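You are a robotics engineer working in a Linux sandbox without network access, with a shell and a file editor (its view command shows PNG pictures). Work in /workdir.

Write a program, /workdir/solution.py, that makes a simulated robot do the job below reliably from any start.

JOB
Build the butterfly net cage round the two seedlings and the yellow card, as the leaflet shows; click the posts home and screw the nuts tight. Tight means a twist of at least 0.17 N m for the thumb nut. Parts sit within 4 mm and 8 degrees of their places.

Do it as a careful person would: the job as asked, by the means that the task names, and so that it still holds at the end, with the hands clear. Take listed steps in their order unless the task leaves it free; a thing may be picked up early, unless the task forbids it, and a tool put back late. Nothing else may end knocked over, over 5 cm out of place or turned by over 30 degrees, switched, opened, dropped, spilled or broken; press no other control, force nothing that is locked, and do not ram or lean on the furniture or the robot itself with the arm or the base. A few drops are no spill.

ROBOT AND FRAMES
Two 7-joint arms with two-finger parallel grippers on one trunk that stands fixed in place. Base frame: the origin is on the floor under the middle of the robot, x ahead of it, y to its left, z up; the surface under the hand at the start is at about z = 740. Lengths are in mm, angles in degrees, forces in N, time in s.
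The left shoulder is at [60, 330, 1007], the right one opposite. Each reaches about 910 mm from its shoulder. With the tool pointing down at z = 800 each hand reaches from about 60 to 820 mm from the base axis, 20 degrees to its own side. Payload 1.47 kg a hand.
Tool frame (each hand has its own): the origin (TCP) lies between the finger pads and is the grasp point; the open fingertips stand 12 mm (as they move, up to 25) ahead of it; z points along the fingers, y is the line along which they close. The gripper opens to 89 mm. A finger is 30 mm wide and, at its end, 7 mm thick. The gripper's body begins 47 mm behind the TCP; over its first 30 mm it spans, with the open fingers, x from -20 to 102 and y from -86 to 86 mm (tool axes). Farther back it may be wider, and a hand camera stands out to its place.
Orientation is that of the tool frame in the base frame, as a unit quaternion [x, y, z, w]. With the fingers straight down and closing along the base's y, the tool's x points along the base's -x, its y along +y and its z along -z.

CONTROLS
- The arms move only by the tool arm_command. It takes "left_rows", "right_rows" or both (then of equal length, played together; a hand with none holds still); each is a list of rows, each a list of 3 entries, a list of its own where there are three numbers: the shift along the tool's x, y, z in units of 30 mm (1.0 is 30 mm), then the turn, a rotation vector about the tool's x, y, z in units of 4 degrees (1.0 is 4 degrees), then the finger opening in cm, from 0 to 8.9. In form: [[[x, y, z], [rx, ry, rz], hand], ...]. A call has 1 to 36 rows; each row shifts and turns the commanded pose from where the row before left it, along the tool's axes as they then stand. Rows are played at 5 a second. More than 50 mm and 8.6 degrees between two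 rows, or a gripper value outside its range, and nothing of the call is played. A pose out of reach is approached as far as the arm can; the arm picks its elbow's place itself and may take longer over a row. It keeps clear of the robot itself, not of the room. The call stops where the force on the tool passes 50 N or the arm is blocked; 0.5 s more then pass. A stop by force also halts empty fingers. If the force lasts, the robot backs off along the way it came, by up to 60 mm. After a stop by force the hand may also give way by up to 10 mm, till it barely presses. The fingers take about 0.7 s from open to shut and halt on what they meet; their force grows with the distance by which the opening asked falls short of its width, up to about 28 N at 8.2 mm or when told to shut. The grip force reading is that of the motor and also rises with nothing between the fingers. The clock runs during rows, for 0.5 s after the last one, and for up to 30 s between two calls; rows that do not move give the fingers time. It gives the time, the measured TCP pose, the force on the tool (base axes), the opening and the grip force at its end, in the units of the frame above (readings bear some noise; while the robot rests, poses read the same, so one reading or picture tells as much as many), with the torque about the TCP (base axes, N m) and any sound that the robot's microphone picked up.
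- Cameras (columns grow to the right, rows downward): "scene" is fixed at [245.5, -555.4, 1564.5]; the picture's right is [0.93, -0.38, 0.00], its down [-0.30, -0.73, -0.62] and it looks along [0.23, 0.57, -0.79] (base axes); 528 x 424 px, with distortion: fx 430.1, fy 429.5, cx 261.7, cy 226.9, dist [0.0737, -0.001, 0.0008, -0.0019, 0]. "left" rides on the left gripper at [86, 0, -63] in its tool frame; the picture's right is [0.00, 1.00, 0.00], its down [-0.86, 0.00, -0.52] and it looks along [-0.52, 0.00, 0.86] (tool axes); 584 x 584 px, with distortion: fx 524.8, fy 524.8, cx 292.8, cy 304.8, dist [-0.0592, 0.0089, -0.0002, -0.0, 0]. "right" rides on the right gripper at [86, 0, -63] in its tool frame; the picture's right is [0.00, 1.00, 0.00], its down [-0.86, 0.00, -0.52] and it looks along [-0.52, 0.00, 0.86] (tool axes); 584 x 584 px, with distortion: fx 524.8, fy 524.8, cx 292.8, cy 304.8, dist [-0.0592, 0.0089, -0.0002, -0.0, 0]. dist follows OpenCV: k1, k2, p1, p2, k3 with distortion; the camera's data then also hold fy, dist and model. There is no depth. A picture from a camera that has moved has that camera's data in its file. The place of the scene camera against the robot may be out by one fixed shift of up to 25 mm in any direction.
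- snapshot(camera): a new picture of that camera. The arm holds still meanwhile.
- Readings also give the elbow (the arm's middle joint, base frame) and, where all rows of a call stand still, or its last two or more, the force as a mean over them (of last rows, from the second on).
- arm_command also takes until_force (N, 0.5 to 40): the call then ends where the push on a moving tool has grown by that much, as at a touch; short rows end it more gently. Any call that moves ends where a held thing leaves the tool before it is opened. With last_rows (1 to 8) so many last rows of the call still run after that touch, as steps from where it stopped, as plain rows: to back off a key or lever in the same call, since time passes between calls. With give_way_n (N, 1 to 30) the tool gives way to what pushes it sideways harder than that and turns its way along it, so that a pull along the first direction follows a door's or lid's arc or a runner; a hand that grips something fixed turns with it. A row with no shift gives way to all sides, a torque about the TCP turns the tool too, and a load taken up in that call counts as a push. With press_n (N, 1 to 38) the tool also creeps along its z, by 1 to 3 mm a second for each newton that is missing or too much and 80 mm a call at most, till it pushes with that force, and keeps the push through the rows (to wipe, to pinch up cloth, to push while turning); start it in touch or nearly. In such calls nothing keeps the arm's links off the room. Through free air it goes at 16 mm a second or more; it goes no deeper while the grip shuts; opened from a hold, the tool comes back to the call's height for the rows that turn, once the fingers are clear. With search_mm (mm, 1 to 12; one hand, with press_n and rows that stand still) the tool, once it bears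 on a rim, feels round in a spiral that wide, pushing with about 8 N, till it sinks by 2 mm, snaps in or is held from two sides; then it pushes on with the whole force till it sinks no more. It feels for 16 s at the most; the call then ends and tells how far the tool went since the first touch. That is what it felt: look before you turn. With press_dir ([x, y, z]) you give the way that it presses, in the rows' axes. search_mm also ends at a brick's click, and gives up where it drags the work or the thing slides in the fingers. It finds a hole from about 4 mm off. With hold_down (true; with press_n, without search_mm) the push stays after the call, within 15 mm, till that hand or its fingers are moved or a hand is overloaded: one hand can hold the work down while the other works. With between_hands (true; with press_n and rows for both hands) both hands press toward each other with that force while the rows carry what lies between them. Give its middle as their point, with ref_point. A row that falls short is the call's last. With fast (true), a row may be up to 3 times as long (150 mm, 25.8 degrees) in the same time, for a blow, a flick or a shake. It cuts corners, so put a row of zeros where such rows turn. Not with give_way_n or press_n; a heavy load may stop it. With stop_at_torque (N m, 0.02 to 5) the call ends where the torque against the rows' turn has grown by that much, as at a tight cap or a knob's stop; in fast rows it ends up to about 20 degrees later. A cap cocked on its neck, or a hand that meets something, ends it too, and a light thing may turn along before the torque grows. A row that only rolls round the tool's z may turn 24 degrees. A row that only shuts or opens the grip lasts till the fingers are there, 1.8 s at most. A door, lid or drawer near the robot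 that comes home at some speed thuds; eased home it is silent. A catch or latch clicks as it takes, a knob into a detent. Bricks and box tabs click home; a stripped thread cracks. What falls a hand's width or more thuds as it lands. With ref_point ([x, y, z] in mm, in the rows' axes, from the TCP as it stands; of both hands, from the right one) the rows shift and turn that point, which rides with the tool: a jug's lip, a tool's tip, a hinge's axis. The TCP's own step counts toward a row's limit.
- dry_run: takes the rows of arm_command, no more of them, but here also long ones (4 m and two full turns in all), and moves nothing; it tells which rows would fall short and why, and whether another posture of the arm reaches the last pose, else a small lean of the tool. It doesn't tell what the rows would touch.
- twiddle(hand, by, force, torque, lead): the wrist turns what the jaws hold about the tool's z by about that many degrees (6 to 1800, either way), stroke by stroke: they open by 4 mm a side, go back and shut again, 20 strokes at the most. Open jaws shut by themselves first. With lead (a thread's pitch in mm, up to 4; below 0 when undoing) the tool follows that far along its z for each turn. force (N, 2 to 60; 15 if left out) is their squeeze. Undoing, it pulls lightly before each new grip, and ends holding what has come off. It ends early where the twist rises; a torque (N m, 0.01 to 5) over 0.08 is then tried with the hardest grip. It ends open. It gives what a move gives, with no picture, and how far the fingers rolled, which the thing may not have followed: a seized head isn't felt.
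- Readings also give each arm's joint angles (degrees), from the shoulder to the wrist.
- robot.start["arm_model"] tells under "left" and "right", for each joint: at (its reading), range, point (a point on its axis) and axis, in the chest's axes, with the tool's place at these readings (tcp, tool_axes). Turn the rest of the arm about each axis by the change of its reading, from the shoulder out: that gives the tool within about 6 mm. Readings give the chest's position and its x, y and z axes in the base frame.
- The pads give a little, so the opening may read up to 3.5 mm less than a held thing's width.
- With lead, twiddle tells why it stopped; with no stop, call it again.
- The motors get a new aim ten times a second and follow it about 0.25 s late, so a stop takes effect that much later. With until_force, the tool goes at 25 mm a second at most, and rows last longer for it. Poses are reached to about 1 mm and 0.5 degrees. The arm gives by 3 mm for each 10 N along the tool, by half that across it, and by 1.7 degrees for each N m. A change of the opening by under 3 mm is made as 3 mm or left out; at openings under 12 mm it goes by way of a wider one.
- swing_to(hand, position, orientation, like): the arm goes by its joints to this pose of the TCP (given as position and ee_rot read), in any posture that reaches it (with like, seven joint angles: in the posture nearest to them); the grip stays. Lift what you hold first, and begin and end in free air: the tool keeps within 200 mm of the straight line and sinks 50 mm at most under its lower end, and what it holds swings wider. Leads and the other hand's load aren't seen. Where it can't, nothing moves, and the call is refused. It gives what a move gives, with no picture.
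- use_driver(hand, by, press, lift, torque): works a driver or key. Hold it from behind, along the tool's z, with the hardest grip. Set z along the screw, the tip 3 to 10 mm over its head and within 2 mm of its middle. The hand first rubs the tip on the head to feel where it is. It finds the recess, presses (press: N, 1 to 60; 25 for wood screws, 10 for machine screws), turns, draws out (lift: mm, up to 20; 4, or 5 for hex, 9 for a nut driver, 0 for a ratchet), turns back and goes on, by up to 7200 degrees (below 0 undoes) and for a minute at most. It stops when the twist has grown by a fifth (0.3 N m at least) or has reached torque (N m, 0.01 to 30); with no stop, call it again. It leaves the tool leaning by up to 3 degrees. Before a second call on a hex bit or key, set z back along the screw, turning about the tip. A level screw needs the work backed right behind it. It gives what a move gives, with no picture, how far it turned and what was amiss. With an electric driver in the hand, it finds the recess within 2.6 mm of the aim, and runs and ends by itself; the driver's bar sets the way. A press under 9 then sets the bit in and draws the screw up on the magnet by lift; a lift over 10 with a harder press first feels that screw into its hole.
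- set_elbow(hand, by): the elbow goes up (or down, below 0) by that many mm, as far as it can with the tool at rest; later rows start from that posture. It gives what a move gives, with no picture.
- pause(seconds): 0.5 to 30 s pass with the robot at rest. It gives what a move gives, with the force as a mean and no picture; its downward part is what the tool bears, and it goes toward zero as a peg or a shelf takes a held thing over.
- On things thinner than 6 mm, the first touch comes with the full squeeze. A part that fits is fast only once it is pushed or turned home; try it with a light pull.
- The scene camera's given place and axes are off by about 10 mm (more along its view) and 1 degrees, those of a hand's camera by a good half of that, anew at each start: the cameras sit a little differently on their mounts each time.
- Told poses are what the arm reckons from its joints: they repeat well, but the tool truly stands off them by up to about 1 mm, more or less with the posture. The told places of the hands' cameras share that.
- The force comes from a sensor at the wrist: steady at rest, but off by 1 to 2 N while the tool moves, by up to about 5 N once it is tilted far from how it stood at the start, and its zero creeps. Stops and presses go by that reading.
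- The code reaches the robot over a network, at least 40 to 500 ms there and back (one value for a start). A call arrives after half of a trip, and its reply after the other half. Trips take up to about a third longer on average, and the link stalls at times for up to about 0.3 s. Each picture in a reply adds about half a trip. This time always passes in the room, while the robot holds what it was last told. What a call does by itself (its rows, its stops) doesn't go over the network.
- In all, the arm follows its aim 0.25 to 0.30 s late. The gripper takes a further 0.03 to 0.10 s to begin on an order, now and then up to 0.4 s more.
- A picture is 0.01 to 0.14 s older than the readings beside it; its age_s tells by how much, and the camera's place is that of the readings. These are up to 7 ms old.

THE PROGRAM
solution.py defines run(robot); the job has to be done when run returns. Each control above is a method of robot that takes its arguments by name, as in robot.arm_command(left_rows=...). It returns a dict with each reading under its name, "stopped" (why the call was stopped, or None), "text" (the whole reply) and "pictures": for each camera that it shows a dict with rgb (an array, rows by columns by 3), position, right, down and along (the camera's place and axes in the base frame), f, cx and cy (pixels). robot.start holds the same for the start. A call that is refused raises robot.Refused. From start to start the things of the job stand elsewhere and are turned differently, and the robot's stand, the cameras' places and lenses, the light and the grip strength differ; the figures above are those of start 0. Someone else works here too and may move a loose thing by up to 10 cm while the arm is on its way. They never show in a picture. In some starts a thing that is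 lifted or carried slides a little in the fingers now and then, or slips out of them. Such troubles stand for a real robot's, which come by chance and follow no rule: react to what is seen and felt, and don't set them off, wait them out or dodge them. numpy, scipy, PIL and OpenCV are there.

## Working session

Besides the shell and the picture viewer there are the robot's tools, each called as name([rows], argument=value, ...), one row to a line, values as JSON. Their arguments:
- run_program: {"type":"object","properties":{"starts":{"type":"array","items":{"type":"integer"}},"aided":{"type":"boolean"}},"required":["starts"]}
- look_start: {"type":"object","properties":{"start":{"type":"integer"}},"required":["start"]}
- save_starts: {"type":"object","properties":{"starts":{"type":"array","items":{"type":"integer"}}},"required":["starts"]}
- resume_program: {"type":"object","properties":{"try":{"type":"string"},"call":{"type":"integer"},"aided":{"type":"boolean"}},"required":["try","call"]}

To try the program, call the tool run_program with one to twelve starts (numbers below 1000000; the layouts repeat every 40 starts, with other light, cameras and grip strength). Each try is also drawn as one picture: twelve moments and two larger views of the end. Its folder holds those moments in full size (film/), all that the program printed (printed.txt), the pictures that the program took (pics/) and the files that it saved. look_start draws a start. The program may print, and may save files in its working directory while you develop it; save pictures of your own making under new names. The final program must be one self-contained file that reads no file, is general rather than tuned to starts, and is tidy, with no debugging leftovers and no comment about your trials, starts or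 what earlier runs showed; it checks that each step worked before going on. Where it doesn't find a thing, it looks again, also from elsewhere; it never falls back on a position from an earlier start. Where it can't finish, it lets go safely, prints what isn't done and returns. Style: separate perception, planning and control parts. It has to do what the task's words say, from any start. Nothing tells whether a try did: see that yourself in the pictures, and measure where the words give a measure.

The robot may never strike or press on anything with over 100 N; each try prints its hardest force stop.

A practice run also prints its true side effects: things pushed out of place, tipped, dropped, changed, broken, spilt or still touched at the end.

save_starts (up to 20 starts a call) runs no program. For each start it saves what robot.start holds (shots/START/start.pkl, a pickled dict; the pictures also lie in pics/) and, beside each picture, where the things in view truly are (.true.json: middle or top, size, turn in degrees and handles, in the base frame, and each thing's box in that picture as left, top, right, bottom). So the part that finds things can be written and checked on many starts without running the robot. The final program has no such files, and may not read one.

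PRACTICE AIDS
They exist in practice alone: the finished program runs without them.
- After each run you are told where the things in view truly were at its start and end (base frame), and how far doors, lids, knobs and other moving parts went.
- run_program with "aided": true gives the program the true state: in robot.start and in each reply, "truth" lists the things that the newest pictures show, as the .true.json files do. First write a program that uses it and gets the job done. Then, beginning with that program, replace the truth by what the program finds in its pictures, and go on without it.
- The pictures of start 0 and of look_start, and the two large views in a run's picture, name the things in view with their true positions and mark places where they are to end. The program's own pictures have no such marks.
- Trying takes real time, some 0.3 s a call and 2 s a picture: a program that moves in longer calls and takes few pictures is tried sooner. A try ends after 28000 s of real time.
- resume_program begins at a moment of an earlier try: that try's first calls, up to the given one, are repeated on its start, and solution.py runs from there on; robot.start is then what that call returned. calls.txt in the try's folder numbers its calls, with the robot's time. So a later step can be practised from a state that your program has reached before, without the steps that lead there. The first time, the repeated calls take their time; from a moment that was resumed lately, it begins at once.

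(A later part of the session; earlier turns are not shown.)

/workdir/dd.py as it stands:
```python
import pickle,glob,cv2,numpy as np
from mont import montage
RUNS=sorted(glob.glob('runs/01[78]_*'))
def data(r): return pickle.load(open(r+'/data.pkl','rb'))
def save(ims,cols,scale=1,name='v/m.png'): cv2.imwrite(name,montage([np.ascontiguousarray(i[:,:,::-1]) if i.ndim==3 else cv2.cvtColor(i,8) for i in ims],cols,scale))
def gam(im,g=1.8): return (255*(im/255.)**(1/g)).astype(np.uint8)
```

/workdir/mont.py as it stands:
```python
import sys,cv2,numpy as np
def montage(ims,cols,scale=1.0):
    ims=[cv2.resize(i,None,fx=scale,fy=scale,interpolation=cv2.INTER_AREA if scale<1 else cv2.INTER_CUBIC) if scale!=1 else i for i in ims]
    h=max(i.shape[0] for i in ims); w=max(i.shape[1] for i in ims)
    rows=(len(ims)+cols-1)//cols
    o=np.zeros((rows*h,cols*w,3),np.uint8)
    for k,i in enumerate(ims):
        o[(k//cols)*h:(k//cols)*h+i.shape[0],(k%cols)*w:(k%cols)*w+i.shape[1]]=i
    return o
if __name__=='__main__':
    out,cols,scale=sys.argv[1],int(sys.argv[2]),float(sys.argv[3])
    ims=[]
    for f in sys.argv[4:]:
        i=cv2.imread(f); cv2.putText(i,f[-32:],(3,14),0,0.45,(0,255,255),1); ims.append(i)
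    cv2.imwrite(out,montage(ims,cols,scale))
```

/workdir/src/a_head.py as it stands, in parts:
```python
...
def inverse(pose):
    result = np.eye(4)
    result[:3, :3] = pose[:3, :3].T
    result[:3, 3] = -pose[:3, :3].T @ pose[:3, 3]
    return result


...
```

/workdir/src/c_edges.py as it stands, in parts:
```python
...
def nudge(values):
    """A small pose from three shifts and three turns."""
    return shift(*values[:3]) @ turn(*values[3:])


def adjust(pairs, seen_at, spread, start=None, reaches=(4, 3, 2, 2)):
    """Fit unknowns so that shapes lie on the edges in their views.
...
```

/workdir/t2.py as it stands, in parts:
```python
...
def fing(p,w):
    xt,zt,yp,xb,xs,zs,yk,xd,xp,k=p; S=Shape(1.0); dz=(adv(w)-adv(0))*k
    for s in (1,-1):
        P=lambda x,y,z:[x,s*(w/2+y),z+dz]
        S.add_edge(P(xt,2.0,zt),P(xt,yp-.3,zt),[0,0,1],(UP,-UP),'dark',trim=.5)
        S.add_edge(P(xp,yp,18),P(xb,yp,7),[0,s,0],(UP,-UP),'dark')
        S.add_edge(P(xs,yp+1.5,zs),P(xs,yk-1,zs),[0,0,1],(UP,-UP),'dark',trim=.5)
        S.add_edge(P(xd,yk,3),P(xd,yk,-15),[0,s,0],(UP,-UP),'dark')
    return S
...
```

View /workdir/v/m.png

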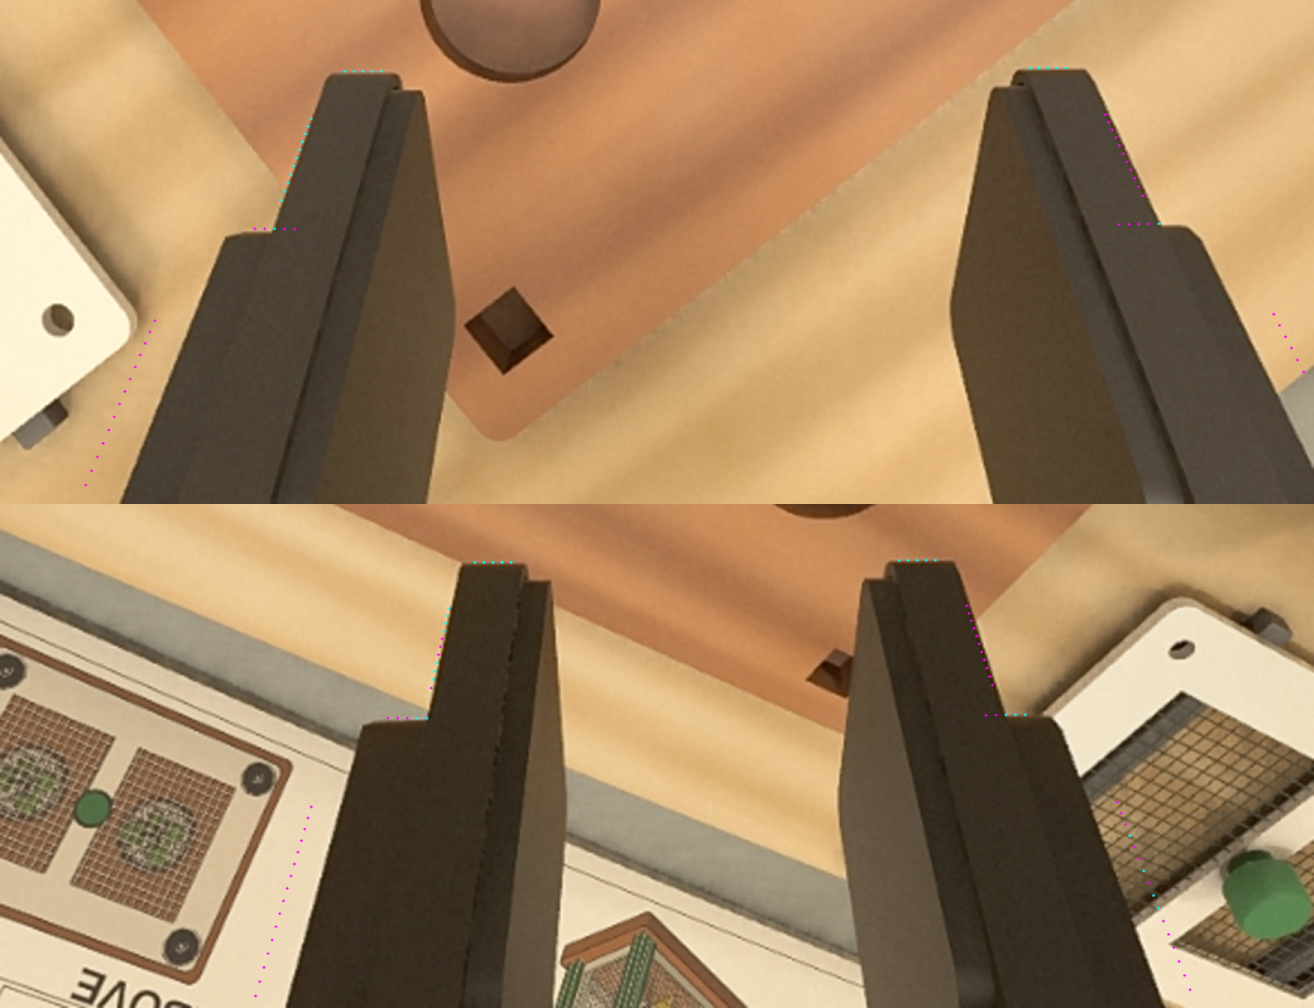

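```bash
cd /workdir; sed -i 's/^p=np.array(.*/p=np.array([15.5,22.4,6.9,16,6.3,14.5,14.9,6.3,15.9,1.])/; s/P(xs,yp+1.5,zs),P(xs,yk-1,zs)/P(xs,yp+4.0,zs),P(xs,yk-1,zs)/; s/P(xd,yk,3),P(xd,yk,-15)/P(xd,yk,10),P(xd,yk,-8)/' t2.py; cat >> t2.py <<'EOF'
print()
# finger-only correction of each camera relative to the multi-view one
for name in sorted(set(v.name for v in allv)):
    V=[v for v in allv if v.name==name]; Sx={v.opening:fing(p,v.opening) for v in V}
    x,tr,m=adjust([(v,Sx[v.opening],()) for v in V],lambda x:[inverse(nudge(x)@v.eye.mount) for v in V],[2,2,2,0,0,1],reaches=(4,3,2))
    print(name,x,(np.abs(m)<1).mean().round(2),np.std(m[np.abs(m)<1]).round(2))
EOF
python3 t2.py | tail -14
```

```text
2 [15.51 22.39  6.91 15.98  5.88 14.97 14.1   7.33 15.89  0.99] 0.5308000901713901
2 [15.46 22.45  6.91 15.99  5.71 15.13 14.13  7.26 15.89  0.99] 0.5337269790470647
2 [15.45 22.46  6.91 15.99  5.46 15.38 14.14  7.23 15.89  0.99] 0.5212526898831239
69l 45.2 0.45 | 69l 25.1 1.3 | 69l 65.3 1.0 | 69r 65.3 1.02 | 69r 25.1 1.16 | 48l 65.2 0.29 | 48l 25.2 0.27 | 48r 45.2 0.39 | 48r 25.2 0.58 | 48r 65.2 0.4 | 66l 65.1 0.47 | 66l 25.2 0.09 | 66r 65.1 0.77 | 66r 25.2 0.88 | 70l 45.1 0.49 | 70l 25.3 0.41 | 70l 65.3 0.35 | 70r 65.3 0.44 | 70r 25.3 0.19 | 78l 65.2 0.8 | 78l 25.2 0.35 | 78r 44.8 1.5 | 78r 25.2 0.3 | 78r 65.2 1.18 | 
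48l [-0.05 -0.07  0.08  0.    0.    0.16] 0.95 0.27
48r [ 0.06 -0.13 -0.12  0.    0.   -0.14] 0.91 0.35
66l [-0.23 -0.03  0.2   0.    0.    0.19] 0.96 0.35
66r [-0.16 -0.19 -0.16  0.    0.   -0.03] 0.95 0.36
69l [-0.16 -0.24  0.35  0.    0.    0.14] 0.85 0.4
69r [-0.14 -0.28  0.11  0.    0.   -0.04] 0.95 0.38
70l [ 0.03 -0.02 -0.13  0.    0.    0.15] 0.97 0.36
70r [ 0.19 -0.12 -0.21  0.    0.    0.07] 0.83 0.41
78l [ 0.09 -0.15  0.04  0.    0.    0.07] 0.95 0.36
78r [ 0.16 -0.36 -0.13  0.    0.   -0.16] 0.95 0.35
```

View /workdir/v/m.png

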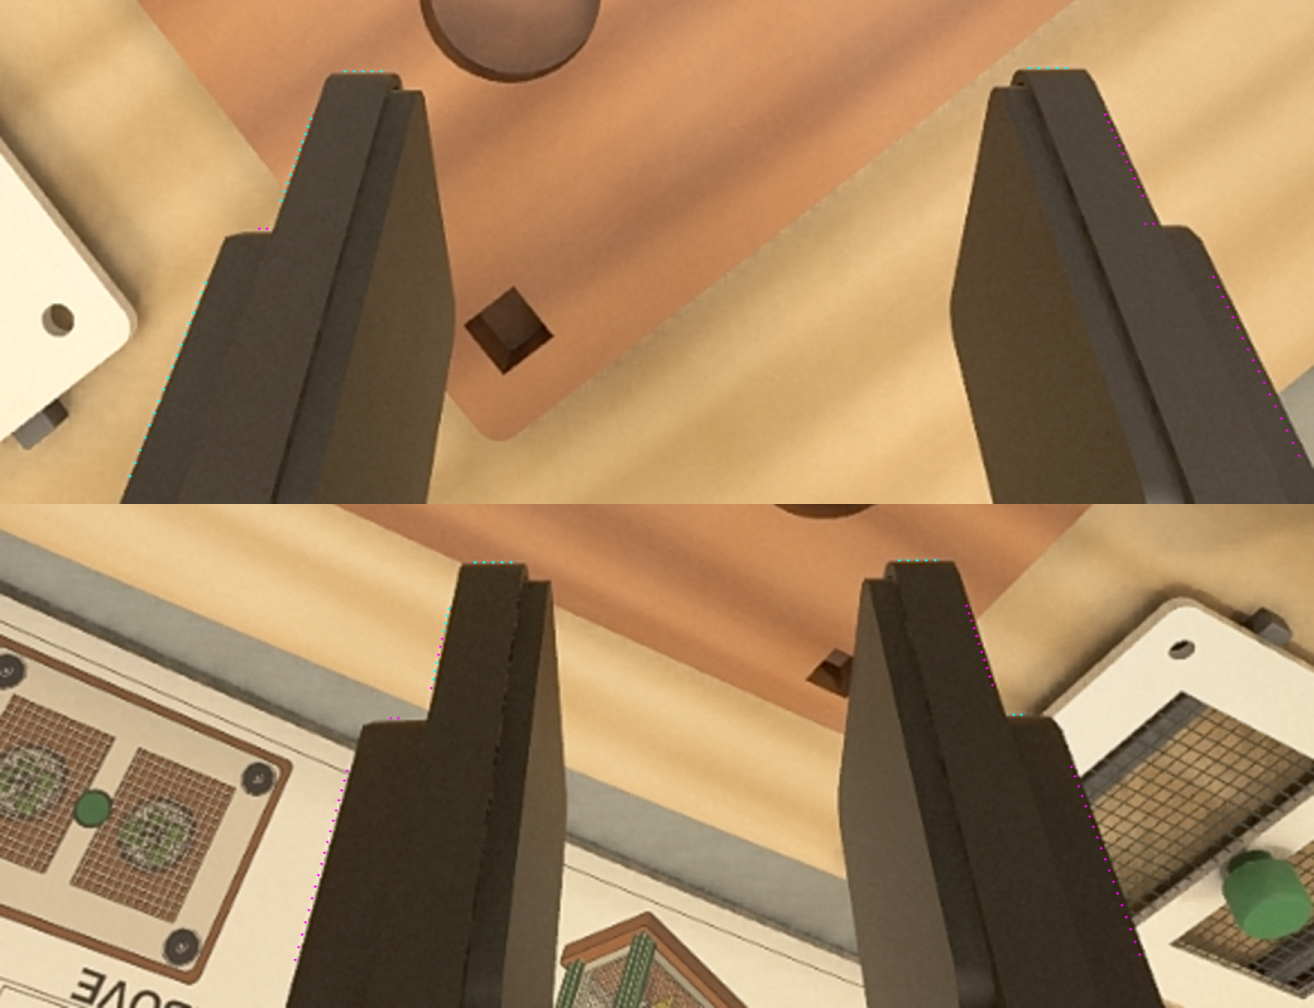

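```bash
cd /workdir; python3 - <<'EOF'
from dd import *
L=lambda f:gam(cv2.imread(f)[:,:,::-1],1.6)
d='runs/005_start0/'
save([L(d+n+'.png') for n in ('post_side','nut_side','panel_side','roof_side','seed_side')]+[L('runs/007_start0/post2.png')],3,1.05)
EOF
```

```text
(no output)
```

View /workdir/v/m.png

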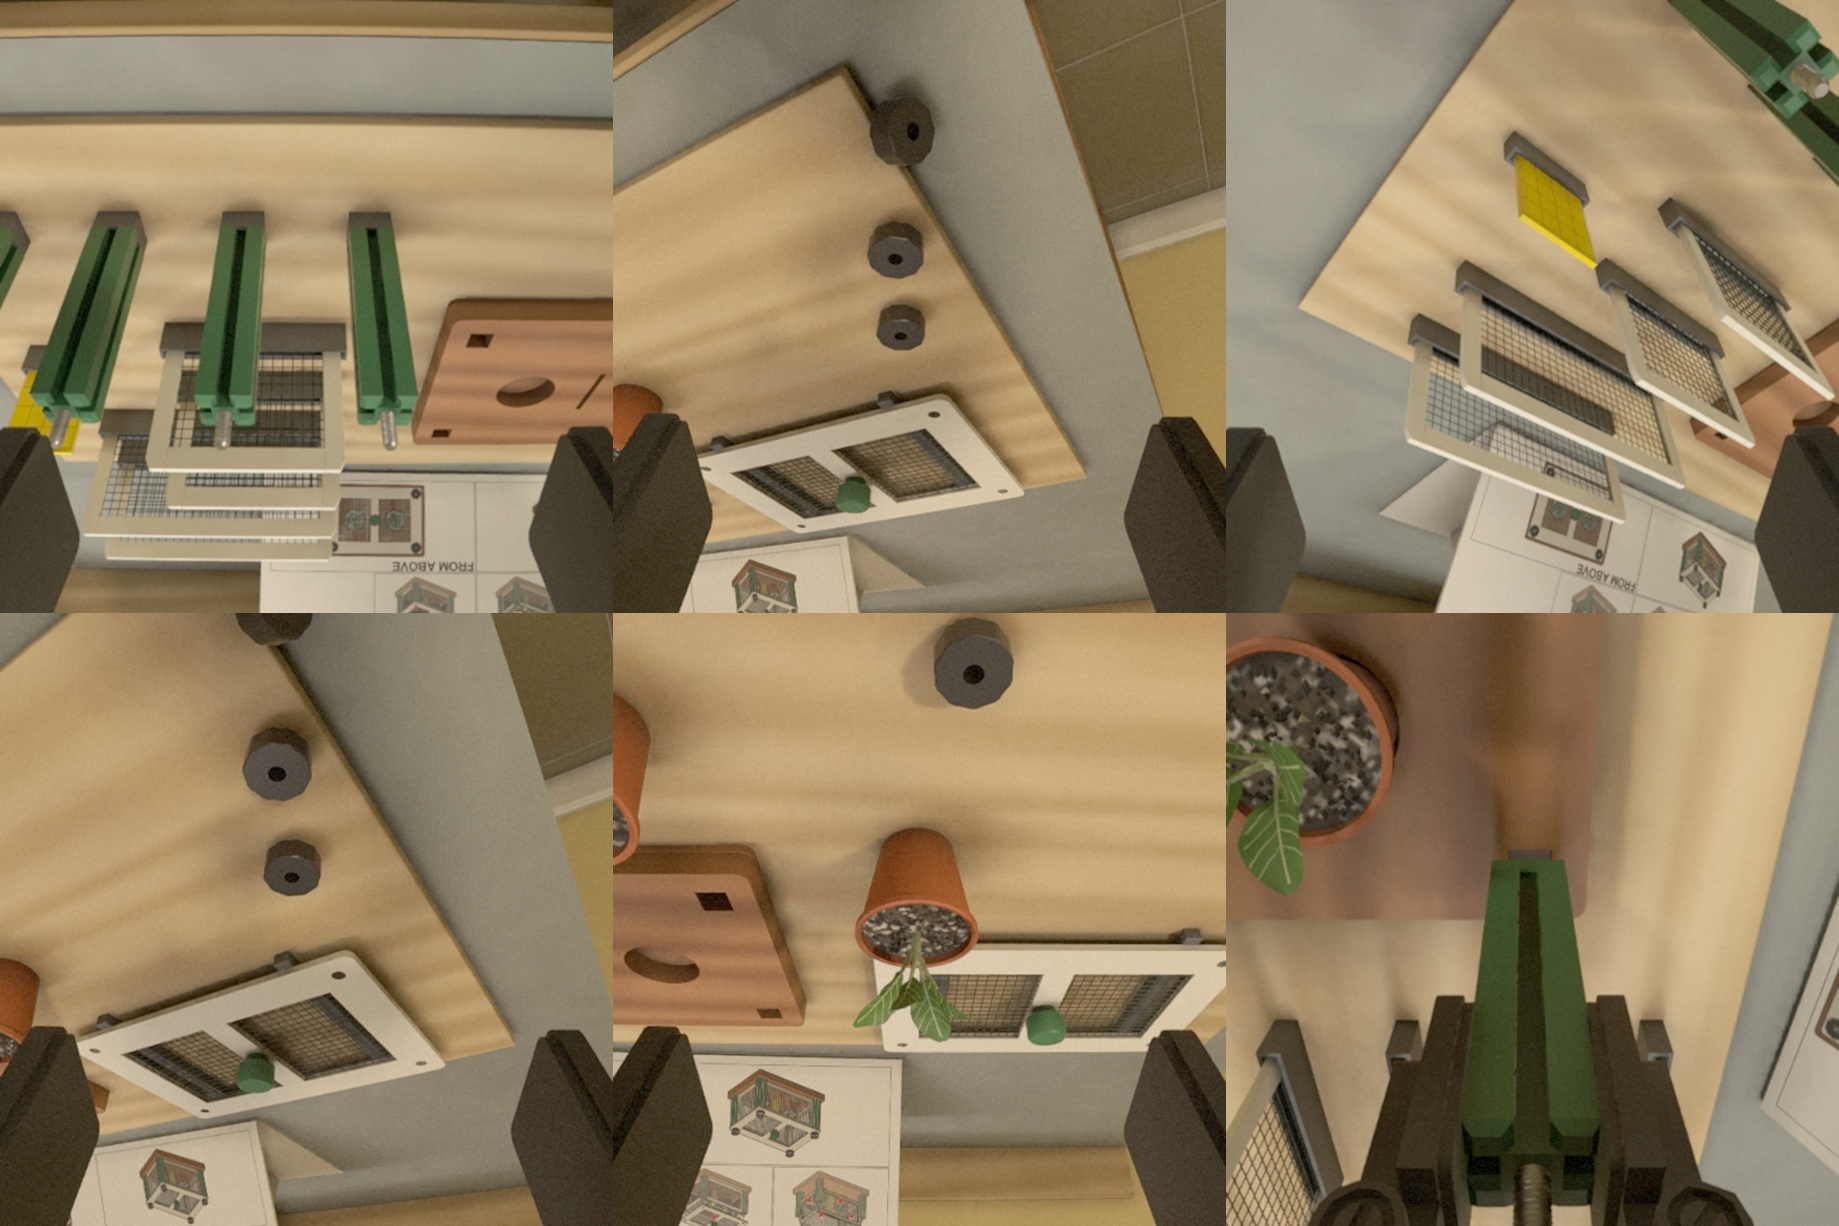

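```bash
cd /workdir; ls; ls src; cat src/a_head.py; cat src/b_kit.py
```

```text
dd.py
dev.py
dm.py
lib0.py
lib1.py
mont.py
pics
pl.py
reach.py
runs
shots
solution.py
src
start0
t1.py
t2.py
tab.py
tab2.py
v
a_head.py
b_kit.py
c_edges.py
dev_collect.py
"""Build the butterfly net cage round the two seedlings and the yellow card.

The file has six parts: geometry, the kit (shapes and seats), perception (hand cameras),
planning (grasps and paths), control (arms) and the job (the leaflet's steps).
Lengths are in mm, angles in degrees, forces in N. A pose is a 4 x 4 matrix.
"""
import itertools
from dataclasses import dataclass, field
from functools import lru_cache

import cv2
import numpy as np
from scipy import ndimage
from scipy.spatial.transform import Rotation


# ======================================================================================
# Geometry
# ======================================================================================

UP = np.array([0.0, 0.0, 1.0])
TOOL_DOWN = np.diag([-1.0, 1.0, -1.0, 1.0])


def shift(x=0.0, y=0.0, z=0.0):
    pose = np.eye(4)
    pose[:3, 3] = x, y, z
    return pose


def turn(x=0.0, y=0.0, z=0.0):
    """The pose of a turn about the origin, given as a rotation vector."""
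    pose = np.eye(4)
    pose[:3, :3] = cv2.Rodrigues(np.radians(np.array([x, y, z], float)))[0]
    return pose


def inverse(pose):
    result = np.eye(4)
    result[:3, :3] = pose[:3, :3].T
    result[:3, 3] = -pose[:3, :3].T @ pose[:3, 3]
    return result


def apply(pose, points):
    return np.asarray(points, float) @ pose[:3, :3].T + pose[:3, 3]


def place_of(pose):
    return pose[:3, 3]


def turn_of(pose):
    """The rotation vector of a pose."""
    return np.degrees(Rotation.from_matrix(pose[:3, :3]).as_rotvec())


def turned_about(point, rotation, pose):
    """The pose after a turn (rotation vector) about a point."""
    return shift(*point) @ turn(*rotation) @ shift(*-np.asarray(point, float)) @ pose


def heading(vector):
    return np.degrees(np.arctan2(vector[1], vector[0]))


def angle_between(first, second):
    return np.degrees(np.arctan2(np.linalg.norm(np.cross(first, second)), np.dot(first, second)))


def tilt_of(pose):
    return angle_between(pose[:3, 2], UP)


def wrapped(angle, period=360.0):
    return (angle + period / 2) % period - period / 2


def unit(vectors):
    return vectors / np.maximum(np.linalg.norm(vectors, axis=-1, keepdims=True), 1e-9)


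def distance(first, second):
    """How far apart the origins of two poses are."""
    return float(np.linalg.norm(place_of(first) - place_of(second)))


def swing_between(first, second):
    """The rotation vector of the shortest turn from one direction to another."""
    return unit(np.cross(first, second)) * angle_between(first, second)


def attitude(yaw, lean=0.0):
    """A tool pointing down. At yaw 180 its camera is on the +x side; a lean below 0 raises it."""
    return turn(z=yaw) @ turn(y=-lean) @ TOOL_DOWN


def yaw_and_swing(tool):
    """Split a tool's orientation into a yaw about the vertical and a swing away from it."""
    swing = swing_between(-UP, tool[:3, 2])
    return heading((turn(*-swing) @ tool @ TOOL_DOWN)[:3, 0]), swing


# ======================================================================================
# The kit: shapes of the parts and their seats on the base
# ======================================================================================

def oblong(length, width, x=0.0, y=0.0):
    return np.array([[1, 1], [-1, 1], [-1, -1], [1, -1]]) * [length / 2, width / 2] + [x, y]


def circle(diameter, x=0.0, y=0.0, sides=20):
    angles = np.arange(sides) * 2 * np.pi / sides
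    return np.column_stack([np.cos(angles), np.sin(angles)]) * diameter / 2 + [x, y]


def level(ring, z):
    return np.column_stack([ring, np.full(len(ring), float(z))])


class Shape:
    """Convex solids, which hide things, and edge points, which can be found in pictures.

    An edge point shows when just one of its two faces looks at the camera. Its tint names the
    mix of colours that is higher on the inner side of the edge.
    """

    def __init__(self, spacing=4.0):
        self.spacing = spacing
        self.solids = []
        self.edges = np.zeros((0, 5, 3))      # point, tangent, outward, first face, second face
        self.tints = np.zeros(0, dtype=object)
        self.owners = np.zeros(0, dtype=int)

    def add_edge(self, start, end, outward, faces, tint, owner=-1, trim=1.0):
        start, end = np.asarray(start, float), np.asarray(end, float)
        length = np.linalg.norm(end - start)
        count = max(1, int(round(length / self.spacing)))
        trim = min(trim, length / 4)
        tangent = (end - start) / length
        steps = trim + (np.arange(count) + 0.5) / count * (length - 2 * trim)
        rows = [[start + step * tangent, tangent, outward, *faces] for step in steps]
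        self.edges = np.concatenate([self.edges, np.array(rows, float)])
        self.tints = np.concatenate([self.tints, [tint] * count])
        self.owners = np.concatenate([self.owners, [owner] * count])

    def add_solid(self, ring, low, high, tint, top_ring=None, outline="sides top bottom"):
        """A prism or a frustum; outline says which of its edges are looked for."""
        bottom, top = level(ring, low), level(ring if top_ring is None else top_ring, high)
        sides = unit(np.cross(np.roll(bottom, -1, 0) - bottom, top - bottom))
        planes = np.vstack([np.column_stack([sides, -np.sum(sides * bottom, 1)]),
                            [0, 0, 1, -high], [0, 0, -1, low]])
        owner = len(self.solids)
        self.solids.append((planes, tint, np.vstack([bottom, top])))
        for i, side in enumerate(sides):
            j = (i + 1) % len(sides)
            for name, start, end, other in (("sides", bottom[j], top[j], sides[j]),
                                            ("top", top[i], top[j], UP),
                                            ("bottom", bottom[i], bottom[j], -UP)):
                if name in outline:
                    self.add_edge(start, end, side + other, (side, other), tint, owner)
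        return self

    def add_patch(self, ring, z, tint):
        """A hole or a spot of another colour on a level face."""
        points = level(ring, z)
        for start, end in zip(points, np.roll(points, -1, 0)):
            self.add_edge(start, end, unit(np.cross(end - start, UP)), (UP, -UP), tint)
        return self


CORNERS = [(x, y) for x in (-95.0, 95.0) for y in (-60.0, 60.0)]
BASE_HEIGHT, BOARD_HEIGHT = 18.0, 10.0
SINK = 13.0                       # depth of the slot and the recesses
PEG, POST_BODY, STUD = 11.5, 100.0, 15.5
PANEL_HEIGHT, ROOF_PLATE, NUT_HEIGHT = 99.0, 4.0, 15.0


def base_shape():
    """Origin in the middle of the top face, x along the long side."""
    shape = Shape(4.0).add_solid(oblong(230, 160), -BASE_HEIGHT, 0, "dark", outline="")
    top = level(oblong(230, 160), 0)
    for start, end in zip(top, np.roll(top, -1, 0)):
        side = unit(np.cross(end - start, UP))
        shape.add_edge(start, end, side, (UP, side), "dark", 0, trim=10)
        shape.add_edge(start, end, side, (UP, 0.15 * UP - side), "light", 0, trim=10)
    shape.spacing = 3.0
    for x, y in CORNERS:
        shape.add_patch(oblong(14.4, 14.4, x, y), 0, "dark")
    for x in (-47, 47):
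        shape.add_patch(circle(40.7, x, sides=36), 0, "dark")
    return shape.add_patch(oblong(3.9, 46), 0, "dark")
```

```bash
cd /workdir; cat src/c_edges.py; cat pl.py; cat dd.py; cat t1.py; cat t2.py
```

```text
# ======================================================================================
# Perception
# ======================================================================================

BASE_COLOUR = np.array([0.80, 0.66, 0.68])      # colours are scaled so that bare board is white
TINTS = {                                       # weights of red, green, blue
    "dark": (-0.33, -0.55, -0.12),
    "light": (0.33, 0.55, 0.12),
    "green": (-0.9, 0.15, 0.0),
    "clay": (1.0, -1.2, 0.0),
    "white": (-0.45, 0.2, 0.7),
    "yellow": (0.0, 0.8, -0.8),
}
EDGE_SLOPE = 0.012                              # the weakest change of tint per pixel at an edge


class Eye:
    """What is known of one hand's camera: its true place on the hand and its colour cast."""

    def __init__(self, picture, tool):
        self.told_mount = inverse(tool) @ told_camera(picture)
        self.mount = self.told_mount
        self.white = np.array([190.0, 150.0, 96.0])


def told_camera(picture):
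    pose = shift(*picture["position"])
    axes = np.column_stack([picture["right"], picture["down"], picture["along"]])
    pose[:3, :3] = Rotation.from_matrix(axes).as_matrix()
    return pose


class View:
    """One picture of a hand's camera."""

    def __init__(self, picture, eye, position, opening):
        self.eye, self.opening = eye, opening
        self.rgb = np.asarray(picture["rgb"], np.uint8)
        self.tool = told_camera(picture) @ inverse(eye.told_mount)
        self.tool[:3, 3] = position
        self.focal = np.array([picture["f"], picture.get("fy", picture["f"])])
        self.centre = np.array([picture["cx"], picture["cy"]])
        self.lens = np.array(picture.get("dist", np.zeros(5)), float)
        self.size = np.array(self.rgb.shape[1::-1])
        self._kept = {}

    @property
    def camera(self):
        return self.tool @ self.eye.mount

    def pixels(self, points):
        """Where points in the camera's frame lie in the picture (far off, if out of sight)."""
        depth = np.maximum(points[..., 2], 1e-3)
        x, y = np.clip(points[..., 0] / depth, -1.2, 1.2), np.clip(points[..., 1] / depth, -1.2, 1.2)
        k1, k2, p1, p2, k3 = self.lens
        square = x * x + y * y
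        scale = 1 + square * (k1 + square * (k2 + square * k3))
        bent = np.stack([x * scale + 2 * p1 * x * y + p2 * (square + 2 * x * x),
                         y * scale + 2 * p2 * x * y + p1 * (square + 2 * y * y)], -1)
        return bent * self.focal + self.centre

    def project(self, points):
        return self.pixels(apply(inverse(self.camera), points))

    def shows(self, pixels, border=4):
        return np.all((pixels >= border) & (pixels <= self.size - 1 - border), -1)

    def _keep(self, key, make):
        key = (key, *self.eye.white)
        if key not in self._kept:
            self._kept[key] = make()
        return self._kept[key]

    def colours(self):
        return self.rgb.astype(np.float32) / self.eye.white.astype(np.float32)

    def tinted(self, tint):
        return self._keep(tint, lambda: self.colours() @ np.float32(TINTS[tint]))


def sample(image, pixels, outside=0.0):
    """The image's values at an array of pixel positions."""
    flat = np.asarray(pixels, np.float32).reshape(-1, 2)
    padded = np.zeros((-(-len(flat) // 1024) * 1024 or 1024, 2), np.float32)
    padded[:len(flat)] = flat
    values = cv2.remap(image, padded.reshape(-1, 1024, 2), None, cv2.INTER_LINEAR, borderValue=outside)
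    return values.reshape(-1, *image.shape[2:])[:len(flat)].reshape(*pixels.shape[:-1], *image.shape[2:])


def crosses(planes, points, eye, grow, behind):
    """Which sight lines from the eye to the points (or on behind them) meet a convex solid."""
    at_point = points @ planes[:, :3].T + planes[:, 3] - grow
    change = planes[:, :3] @ eye + planes[:, 3] - grow - at_point
    meet = -at_point / np.where(np.abs(change) < 1e-9, 1e-9, change)
    enter = np.where(change <= -1e-9, meet, -np.inf).max(1)
    leave = np.where(change > -1e-9, meet, np.inf).min(1)
    return np.maximum(enter, -2.0 if behind else 0.0) < np.minimum(leave, 1.0)


def showing_edges(view, shape, seen_at, others):
    """Indices of a shape's edge points that a view shows; poses are in the camera's frame."""
    eye = place_of(inverse(seen_at))
    points = shape.edges[:, 0]
    facing = np.einsum("nkj,nj->nk", shape.edges[:, 3:], eye - points) > 0
    index = np.flatnonzero((facing[:, 0] != facing[:, 1]) & view.shows(view.pixels(apply(seen_at, points))))
    for number, (planes, tint, _) in enumerate(shape.solids):
        owners = shape.owners[index]
        hidden = crosses(planes, points[index], eye, -0.2, False) & (owners != number)
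        blends = crosses(planes, points[index], eye, 0.5, True) & (shape.tints[index] == tint)
        index = index[~(hidden | (blends & (owners != number) & (owners >= 0)))]
    for other, other_at in others:
        local, other_eye = apply(inverse(other_at) @ seen_at, points), place_of(inverse(other_at))
        for planes, _, _ in other.solids:
            index = index[~crosses(planes, local[index] + unit(other_eye - local[index]) * 3, other_eye, 1.0, False)]
    return index


class Trace:
    """The edge points of one shape in one view, and the edges found near them."""

    def __init__(self, view, shape, seen_at, others=()):
        index = showing_edges(view, shape, seen_at, others)
        self.view, self.points, self.tints = view, shape.edges[index, 0], shape.tints[index]
        self.pixels = self.project(seen_at)
        along, outward = (view.pixels(apply(seen_at, self.points + 0.1 * shape.edges[index, k])) - self.pixels
                          for k in (1, 2))
        self.along = unit(along)
        across = self.along[:, ::-1] * [1, -1]
        self.across = across * np.sign(np.sum(across * outward, 1))[:, None]
        self.found = self.strength = None

    def project(self, seen_at):
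        return self.view.pixels(apply(seen_at, self.points))

    def tint_at(self, pixels):
        """Each edge point's own tint at pixel positions that are listed point by point."""
        values = np.zeros(pixels.shape[:-1], np.float32)
        for tint in set(self.tints):
            values[self.tints == tint] = sample(self.view.tinted(tint), pixels[self.tints == tint])
        return values

    def search(self, reach):
        """Find the edge across each point, within so many pixels."""
        steps = np.arange(-reach - 3, reach + 3.1, 0.5)
        line = self.pixels[:, None, :] + steps[:, None] * self.across[:, None, :]
        profile = np.mean([self.tint_at(line + k * self.along[:, None, :]) for k in (-1, 0, 1)], 0)
        fall = -2 * ndimage.gaussian_filter1d(profile, 1.5, axis=1, order=1, mode="nearest")
        middle, before, after = fall[:, 1:-1], fall[:, :-2], fall[:, 2:]
        peaks = (middle >= before) & (middle > after) & (np.abs(steps[1:-1]) <= reach)
        best = np.argmax(np.where(peaks, middle, 0) * np.exp(-(steps[1:-1] / reach) ** 2), 1)
        peaks, middle, before, after = (v[np.arange(len(best)), best] for v in (peaks, middle, before, after))
        offset = steps[best + 1] + 0.25 * (after - before) / np.maximum(2 * middle - before - after, 1e-9)
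        self.found = self.pixels + np.where(peaks, offset, 0)[:, None] * self.across
        self.strength = np.where(peaks, middle, 0)
        return self

    def misses(self, seen_at):
        return np.sum((self.found - self.project(seen_at)) * self.across, 1)


def nudge(values):
    """A small pose from three shifts and three turns."""
    return shift(*values[:3]) @ turn(*values[3:])


def adjust(pairs, seen_at, spread, start=None, reaches=(4, 3, 2, 2)):
    """Fit unknowns so that shapes lie on the edges in their views.

    pairs lists (view, shape, other shapes); seen_at gives the shapes' poses in their cameras for
    values of the unknowns, which are expected within spread of 0. Returns the values, the traces
    and each edge point's remaining miss in pixels (large where no edge was found).
    """
    spread = np.asarray(spread, float)
    free = np.flatnonzero(spread)
    values = np.zeros(len(spread)) if start is None else np.array(start, float)

    def misses(at):
        return np.concatenate([trace.misses(pose) for trace, pose in zip(traces, seen_at(at))])

    for reach in reaches:
        traces = [Trace(view, shape, pose, others).search(reach)
                  for (view, shape, others), pose in zip(pairs, seen_at(values))]
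        trust = np.clip(np.concatenate([trace.strength for trace in traces]) / EDGE_SLOPE - 1, 0, 2) / 2
        miss = misses(values)
        slopes = np.column_stack([(miss - misses(values + 0.02 * np.eye(len(spread))[k])) / 0.02 for k in free])
        step = np.zeros(len(free))
        for width in (reach, reach / 2, reach / 4, reach / 4):
            weight = trust / (1 + ((miss - slopes @ step) / width) ** 2) ** 2
            step = np.linalg.solve(slopes.T @ (slopes * weight[:, None]) + np.diag(spread[free] ** -2),
                                   slopes.T @ (weight * miss) - values[free] * spread[free] ** -2)
        values[free] += step
    return values, traces, np.where(trust > 0, misses(values), 99.0)
import pickle,glob,sys
src=''.join(open('src/'+f).read() for f in sorted(__import__('os').listdir('src')) if f[1]=='_')
exec(compile(src,'built','exec'))
from dd import *
np.set_printoptions(precision=2,suppress=True,linewidth=200)
def views(d):
    eyes={}
    for v in d['views']:
        if v['hand'] not in eyes: eyes[v['hand']]=Eye(v['pic'],v['tool'])
    out=[]
    for v in d['views']:
        w=View(v['pic'],eyes[v['hand']],v['tool'][:3,3],v['opening']); w.tag=v['tag']; w.hand=v['hand']; out.append(w)
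    return out
def draw(view,traces,miss=None,scale=2,crop=None,g=1.3):
    im=cv2.resize(gam(view.rgb,g),None,fx=scale,fy=scale,interpolation=cv2.INTER_CUBIC)
    for t in traces:
        m=np.abs(np.sum((t.found-t.pixels)*t.across,1))+99*(t.strength<EDGE_SLOPE)
        for p,e in zip(t.pixels,m): cv2.circle(im,tuple(np.int32(((p+.5)*scale-.5)*16)),int(16*1.2),(0,255,255) if e<1 else (255,0,255),-1,cv2.LINE_AA,4)
    if crop:
        c=np.clip(np.vstack([t.pixels for t in traces if len(t.pixels)] or [[292,292]]).mean(0),crop,584-crop); x,y=np.int32(c*scale); r=int(crop*scale); im=im[y-r:y+r,x-r:x+r]
    return im
import pickle,glob,cv2,numpy as np
from mont import montage
RUNS=sorted(glob.glob('runs/01[78]_*'))
def data(r): return pickle.load(open(r+'/data.pkl','rb'))
def save(ims,cols,scale=1,name='v/m.png'): cv2.imwrite(name,montage([np.ascontiguousarray(i[:,:,::-1]) if i.ndim==3 else cv2.cvtColor(i,8) for i in ims],cols,scale))
def gam(im,g=1.8): return (255*(im/255.)**(1/g)).astype(np.uint8)
from pl import *
S=base_shape()
def cal(V,B,sig=0.7,rs=0.05):
    n=len(V)
    def at(x): return [inverse(v.tool@nudge(x[12+6*i:18+6*i])@v.eye.told_mount@nudge(x[:6]))@B@nudge(x[6:12]) for i,v in enumerate(V)]
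    sp=[10,10,20,1,1,1,10,10,10,0.05,0.05,2]
    x,tr,m=adjust([(v,S,()) for v in V],at,sp+[0]*6*n,reaches=(24,16,10,6))
    return adjust([(v,S,()) for v in V],at,sp+[sig,sig,sig,rs,rs,rs]*n,start=x,reaches=(4,3,2))+(at,)
if __name__=='__main__':
  res={}
  for r in RUNS:
    d=data(r)
    if d['base'][0]>520: continue
    for h in ('left','right'):
        for mode in (0,1):
            V=views(d); B=shift(*d['base'])@turn(z=90)
            for v,w in zip(V,d['views']):
                if mode: v.tool[:3,3]=w['tool'][:3,3]
            V=[v for v in V if v.hand==h and v.tag in('cal','xcal')]
            x,tr,m,at=cal(V,B)
            e=x[12:].reshape(-1,6)
            print(r[-2:],h[0],mode,x[:6],x[6:12],'rms',np.sqrt((e**2).mean(0)))
        for t,T in zip(tr,at(x)):
            mm=t.misses(T)*apply(T,t.points)[:,2]/524.8; P=np.abs(t.points); ok=(np.abs(mm)<1)&(t.strength>2*EDGE_SLOPE)
            for k,s in dict(ex=(P[:,0]>114)&(t.tints=='dark'),ey=(P[:,1]>79)&(t.tints=='dark'),lx=(P[:,0]>114)&(t.tints!='dark'),ly=(P[:,1]>79)&(t.tints!='dark'),so=(P[:,0]==102),si=(P[:,0]==88),syo=P[:,1]==67,syi=P[:,1]==53,ro=(P[:,0]>60)&(P[:,0]<68)&(P[:,1]<25),ri=(P[:,0]>20)&(P[:,0]<34)&(P[:,1]<25),ry=(P[:,1]>17)&(P[:,1]<21)&(P[:,0]>20)&(P[:,0]<70),sw=P[:,0]==2,sl=P[:,1]==23).items(): res.setdefault(k,[]).extend(mm[s&ok])
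  print({k:(round(float(np.mean(v)),2),round(float(np.std(v)),2)) for k,v in res.items()})
from t1 import *
from scipy.optimize import least_squares
allv=[]
for r in RUNS:
    d=data(r)
    if d['base'][0]>520: continue
    W=views(d); B=shift(*d['base'])@turn(z=90)
    for h in ('left','right'):
        V=[v for v in W if v.hand==h and v.tag in('cal','xcal')]
        x,tr,m,at=cal(V,B); V[0].eye.mount=V[0].eye.told_mount@nudge(x[:6]); allv+=[v for v in V if 5<v.opening<70]
        for v in V: v.name=r[-2:]+h[0]
def adv(w): return np.sqrt(55**2-(w/2-9)**2)-29.6
def fing(p,w):
    xt,zt,yp,xb,xs,zs,yk,xd,xp,k=p; S=Shape(1.0); dz=(adv(w)-adv(0))*k
    for s in (1,-1):
        P=lambda x,y,z:[x,s*(w/2+y),z+dz]
        S.add_edge(P(xt,2.0,zt),P(xt,yp-.3,zt),[0,0,1],(UP,-UP),'dark',trim=.5)
        S.add_edge(P(xp,yp,18),P(xb,yp,7),[0,s,0],(UP,-UP),'dark')
        S.add_edge(P(xs,yp+4.0,zs),P(xs,yk-1,zs),[0,0,1],(UP,-UP),'dark',trim=.5)
        S.add_edge(P(xd,yk,10),P(xd,yk,-8),[0,s,0],(UP,-UP),'dark')
    return S
p=np.array([15.5,22.4,6.9,16,6.3,14.5,14.9,6.3,15.9,1.])
for reach in (8,6,4,3,2,2,2):
    T=[(v,Trace(v,fing(p,v.opening),inverse(v.eye.mount)).search(reach),showing_edges(v,fing(p,v.opening),inverse(v.eye.mount),())) for v in allv]
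    S0={}
    def res(q,split=False):
        o=[];c={}
        for v,t,ix in T:
            w=round(v.opening,1)
            if w not in c: c[w]=fing(q,w).edges[:,0]
            if len(c[w])<=ix.max(): o.append(np.zeros(len(ix))); continue
            o.append(np.sum((t.found-v.pixels(apply(inverse(v.eye.mount),c[w][ix])))*t.across,1)*(t.strength>.04))
        return o if split else np.concatenate(o)
    J=np.column_stack([(res(p+1e-3*e)-res(p))/1e-3 for e in np.eye(len(p))]); r0=res(p); dp=np.zeros(len(p))
    for _ in range(5):
        w=1/(1+((r0+J@dp)/(reach/3))**2)**2; dp=-np.linalg.solve(J.T@(J*w[:,None])+np.eye(len(p))*1,J.T@(w*r0))
    p=p+dp; print(reach,p,np.median(np.abs(r0)))
for (v,t,ix),o in list(zip(T,res(p,True)))[::3]: print(v.name,v.opening,np.median(np.abs(o)).round(2),end=' | ')
save([draw(v,[t],scale=3)[1080:] for v,t,ix in T[0:4:3]],1,0.75)
print()
# finger-only correction of each camera relative to the multi-view one
for name in sorted(set(v.name for v in allv)):
    V=[v for v in allv if v.name==name]; Sx={v.opening:fing(p,v.opening) for v in V}
    x,tr,m=adjust([(v,Sx[v.opening],()) for v in V],lambda x:[inverse(nudge(x)@v.eye.mount) for v in V],[2,2,2,0,0,1],reaches=(4,3,2))
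    print(name,x,(np.abs(m)<1).mean().round(2),np.std(m[np.abs(m)<1]).round(2))
```

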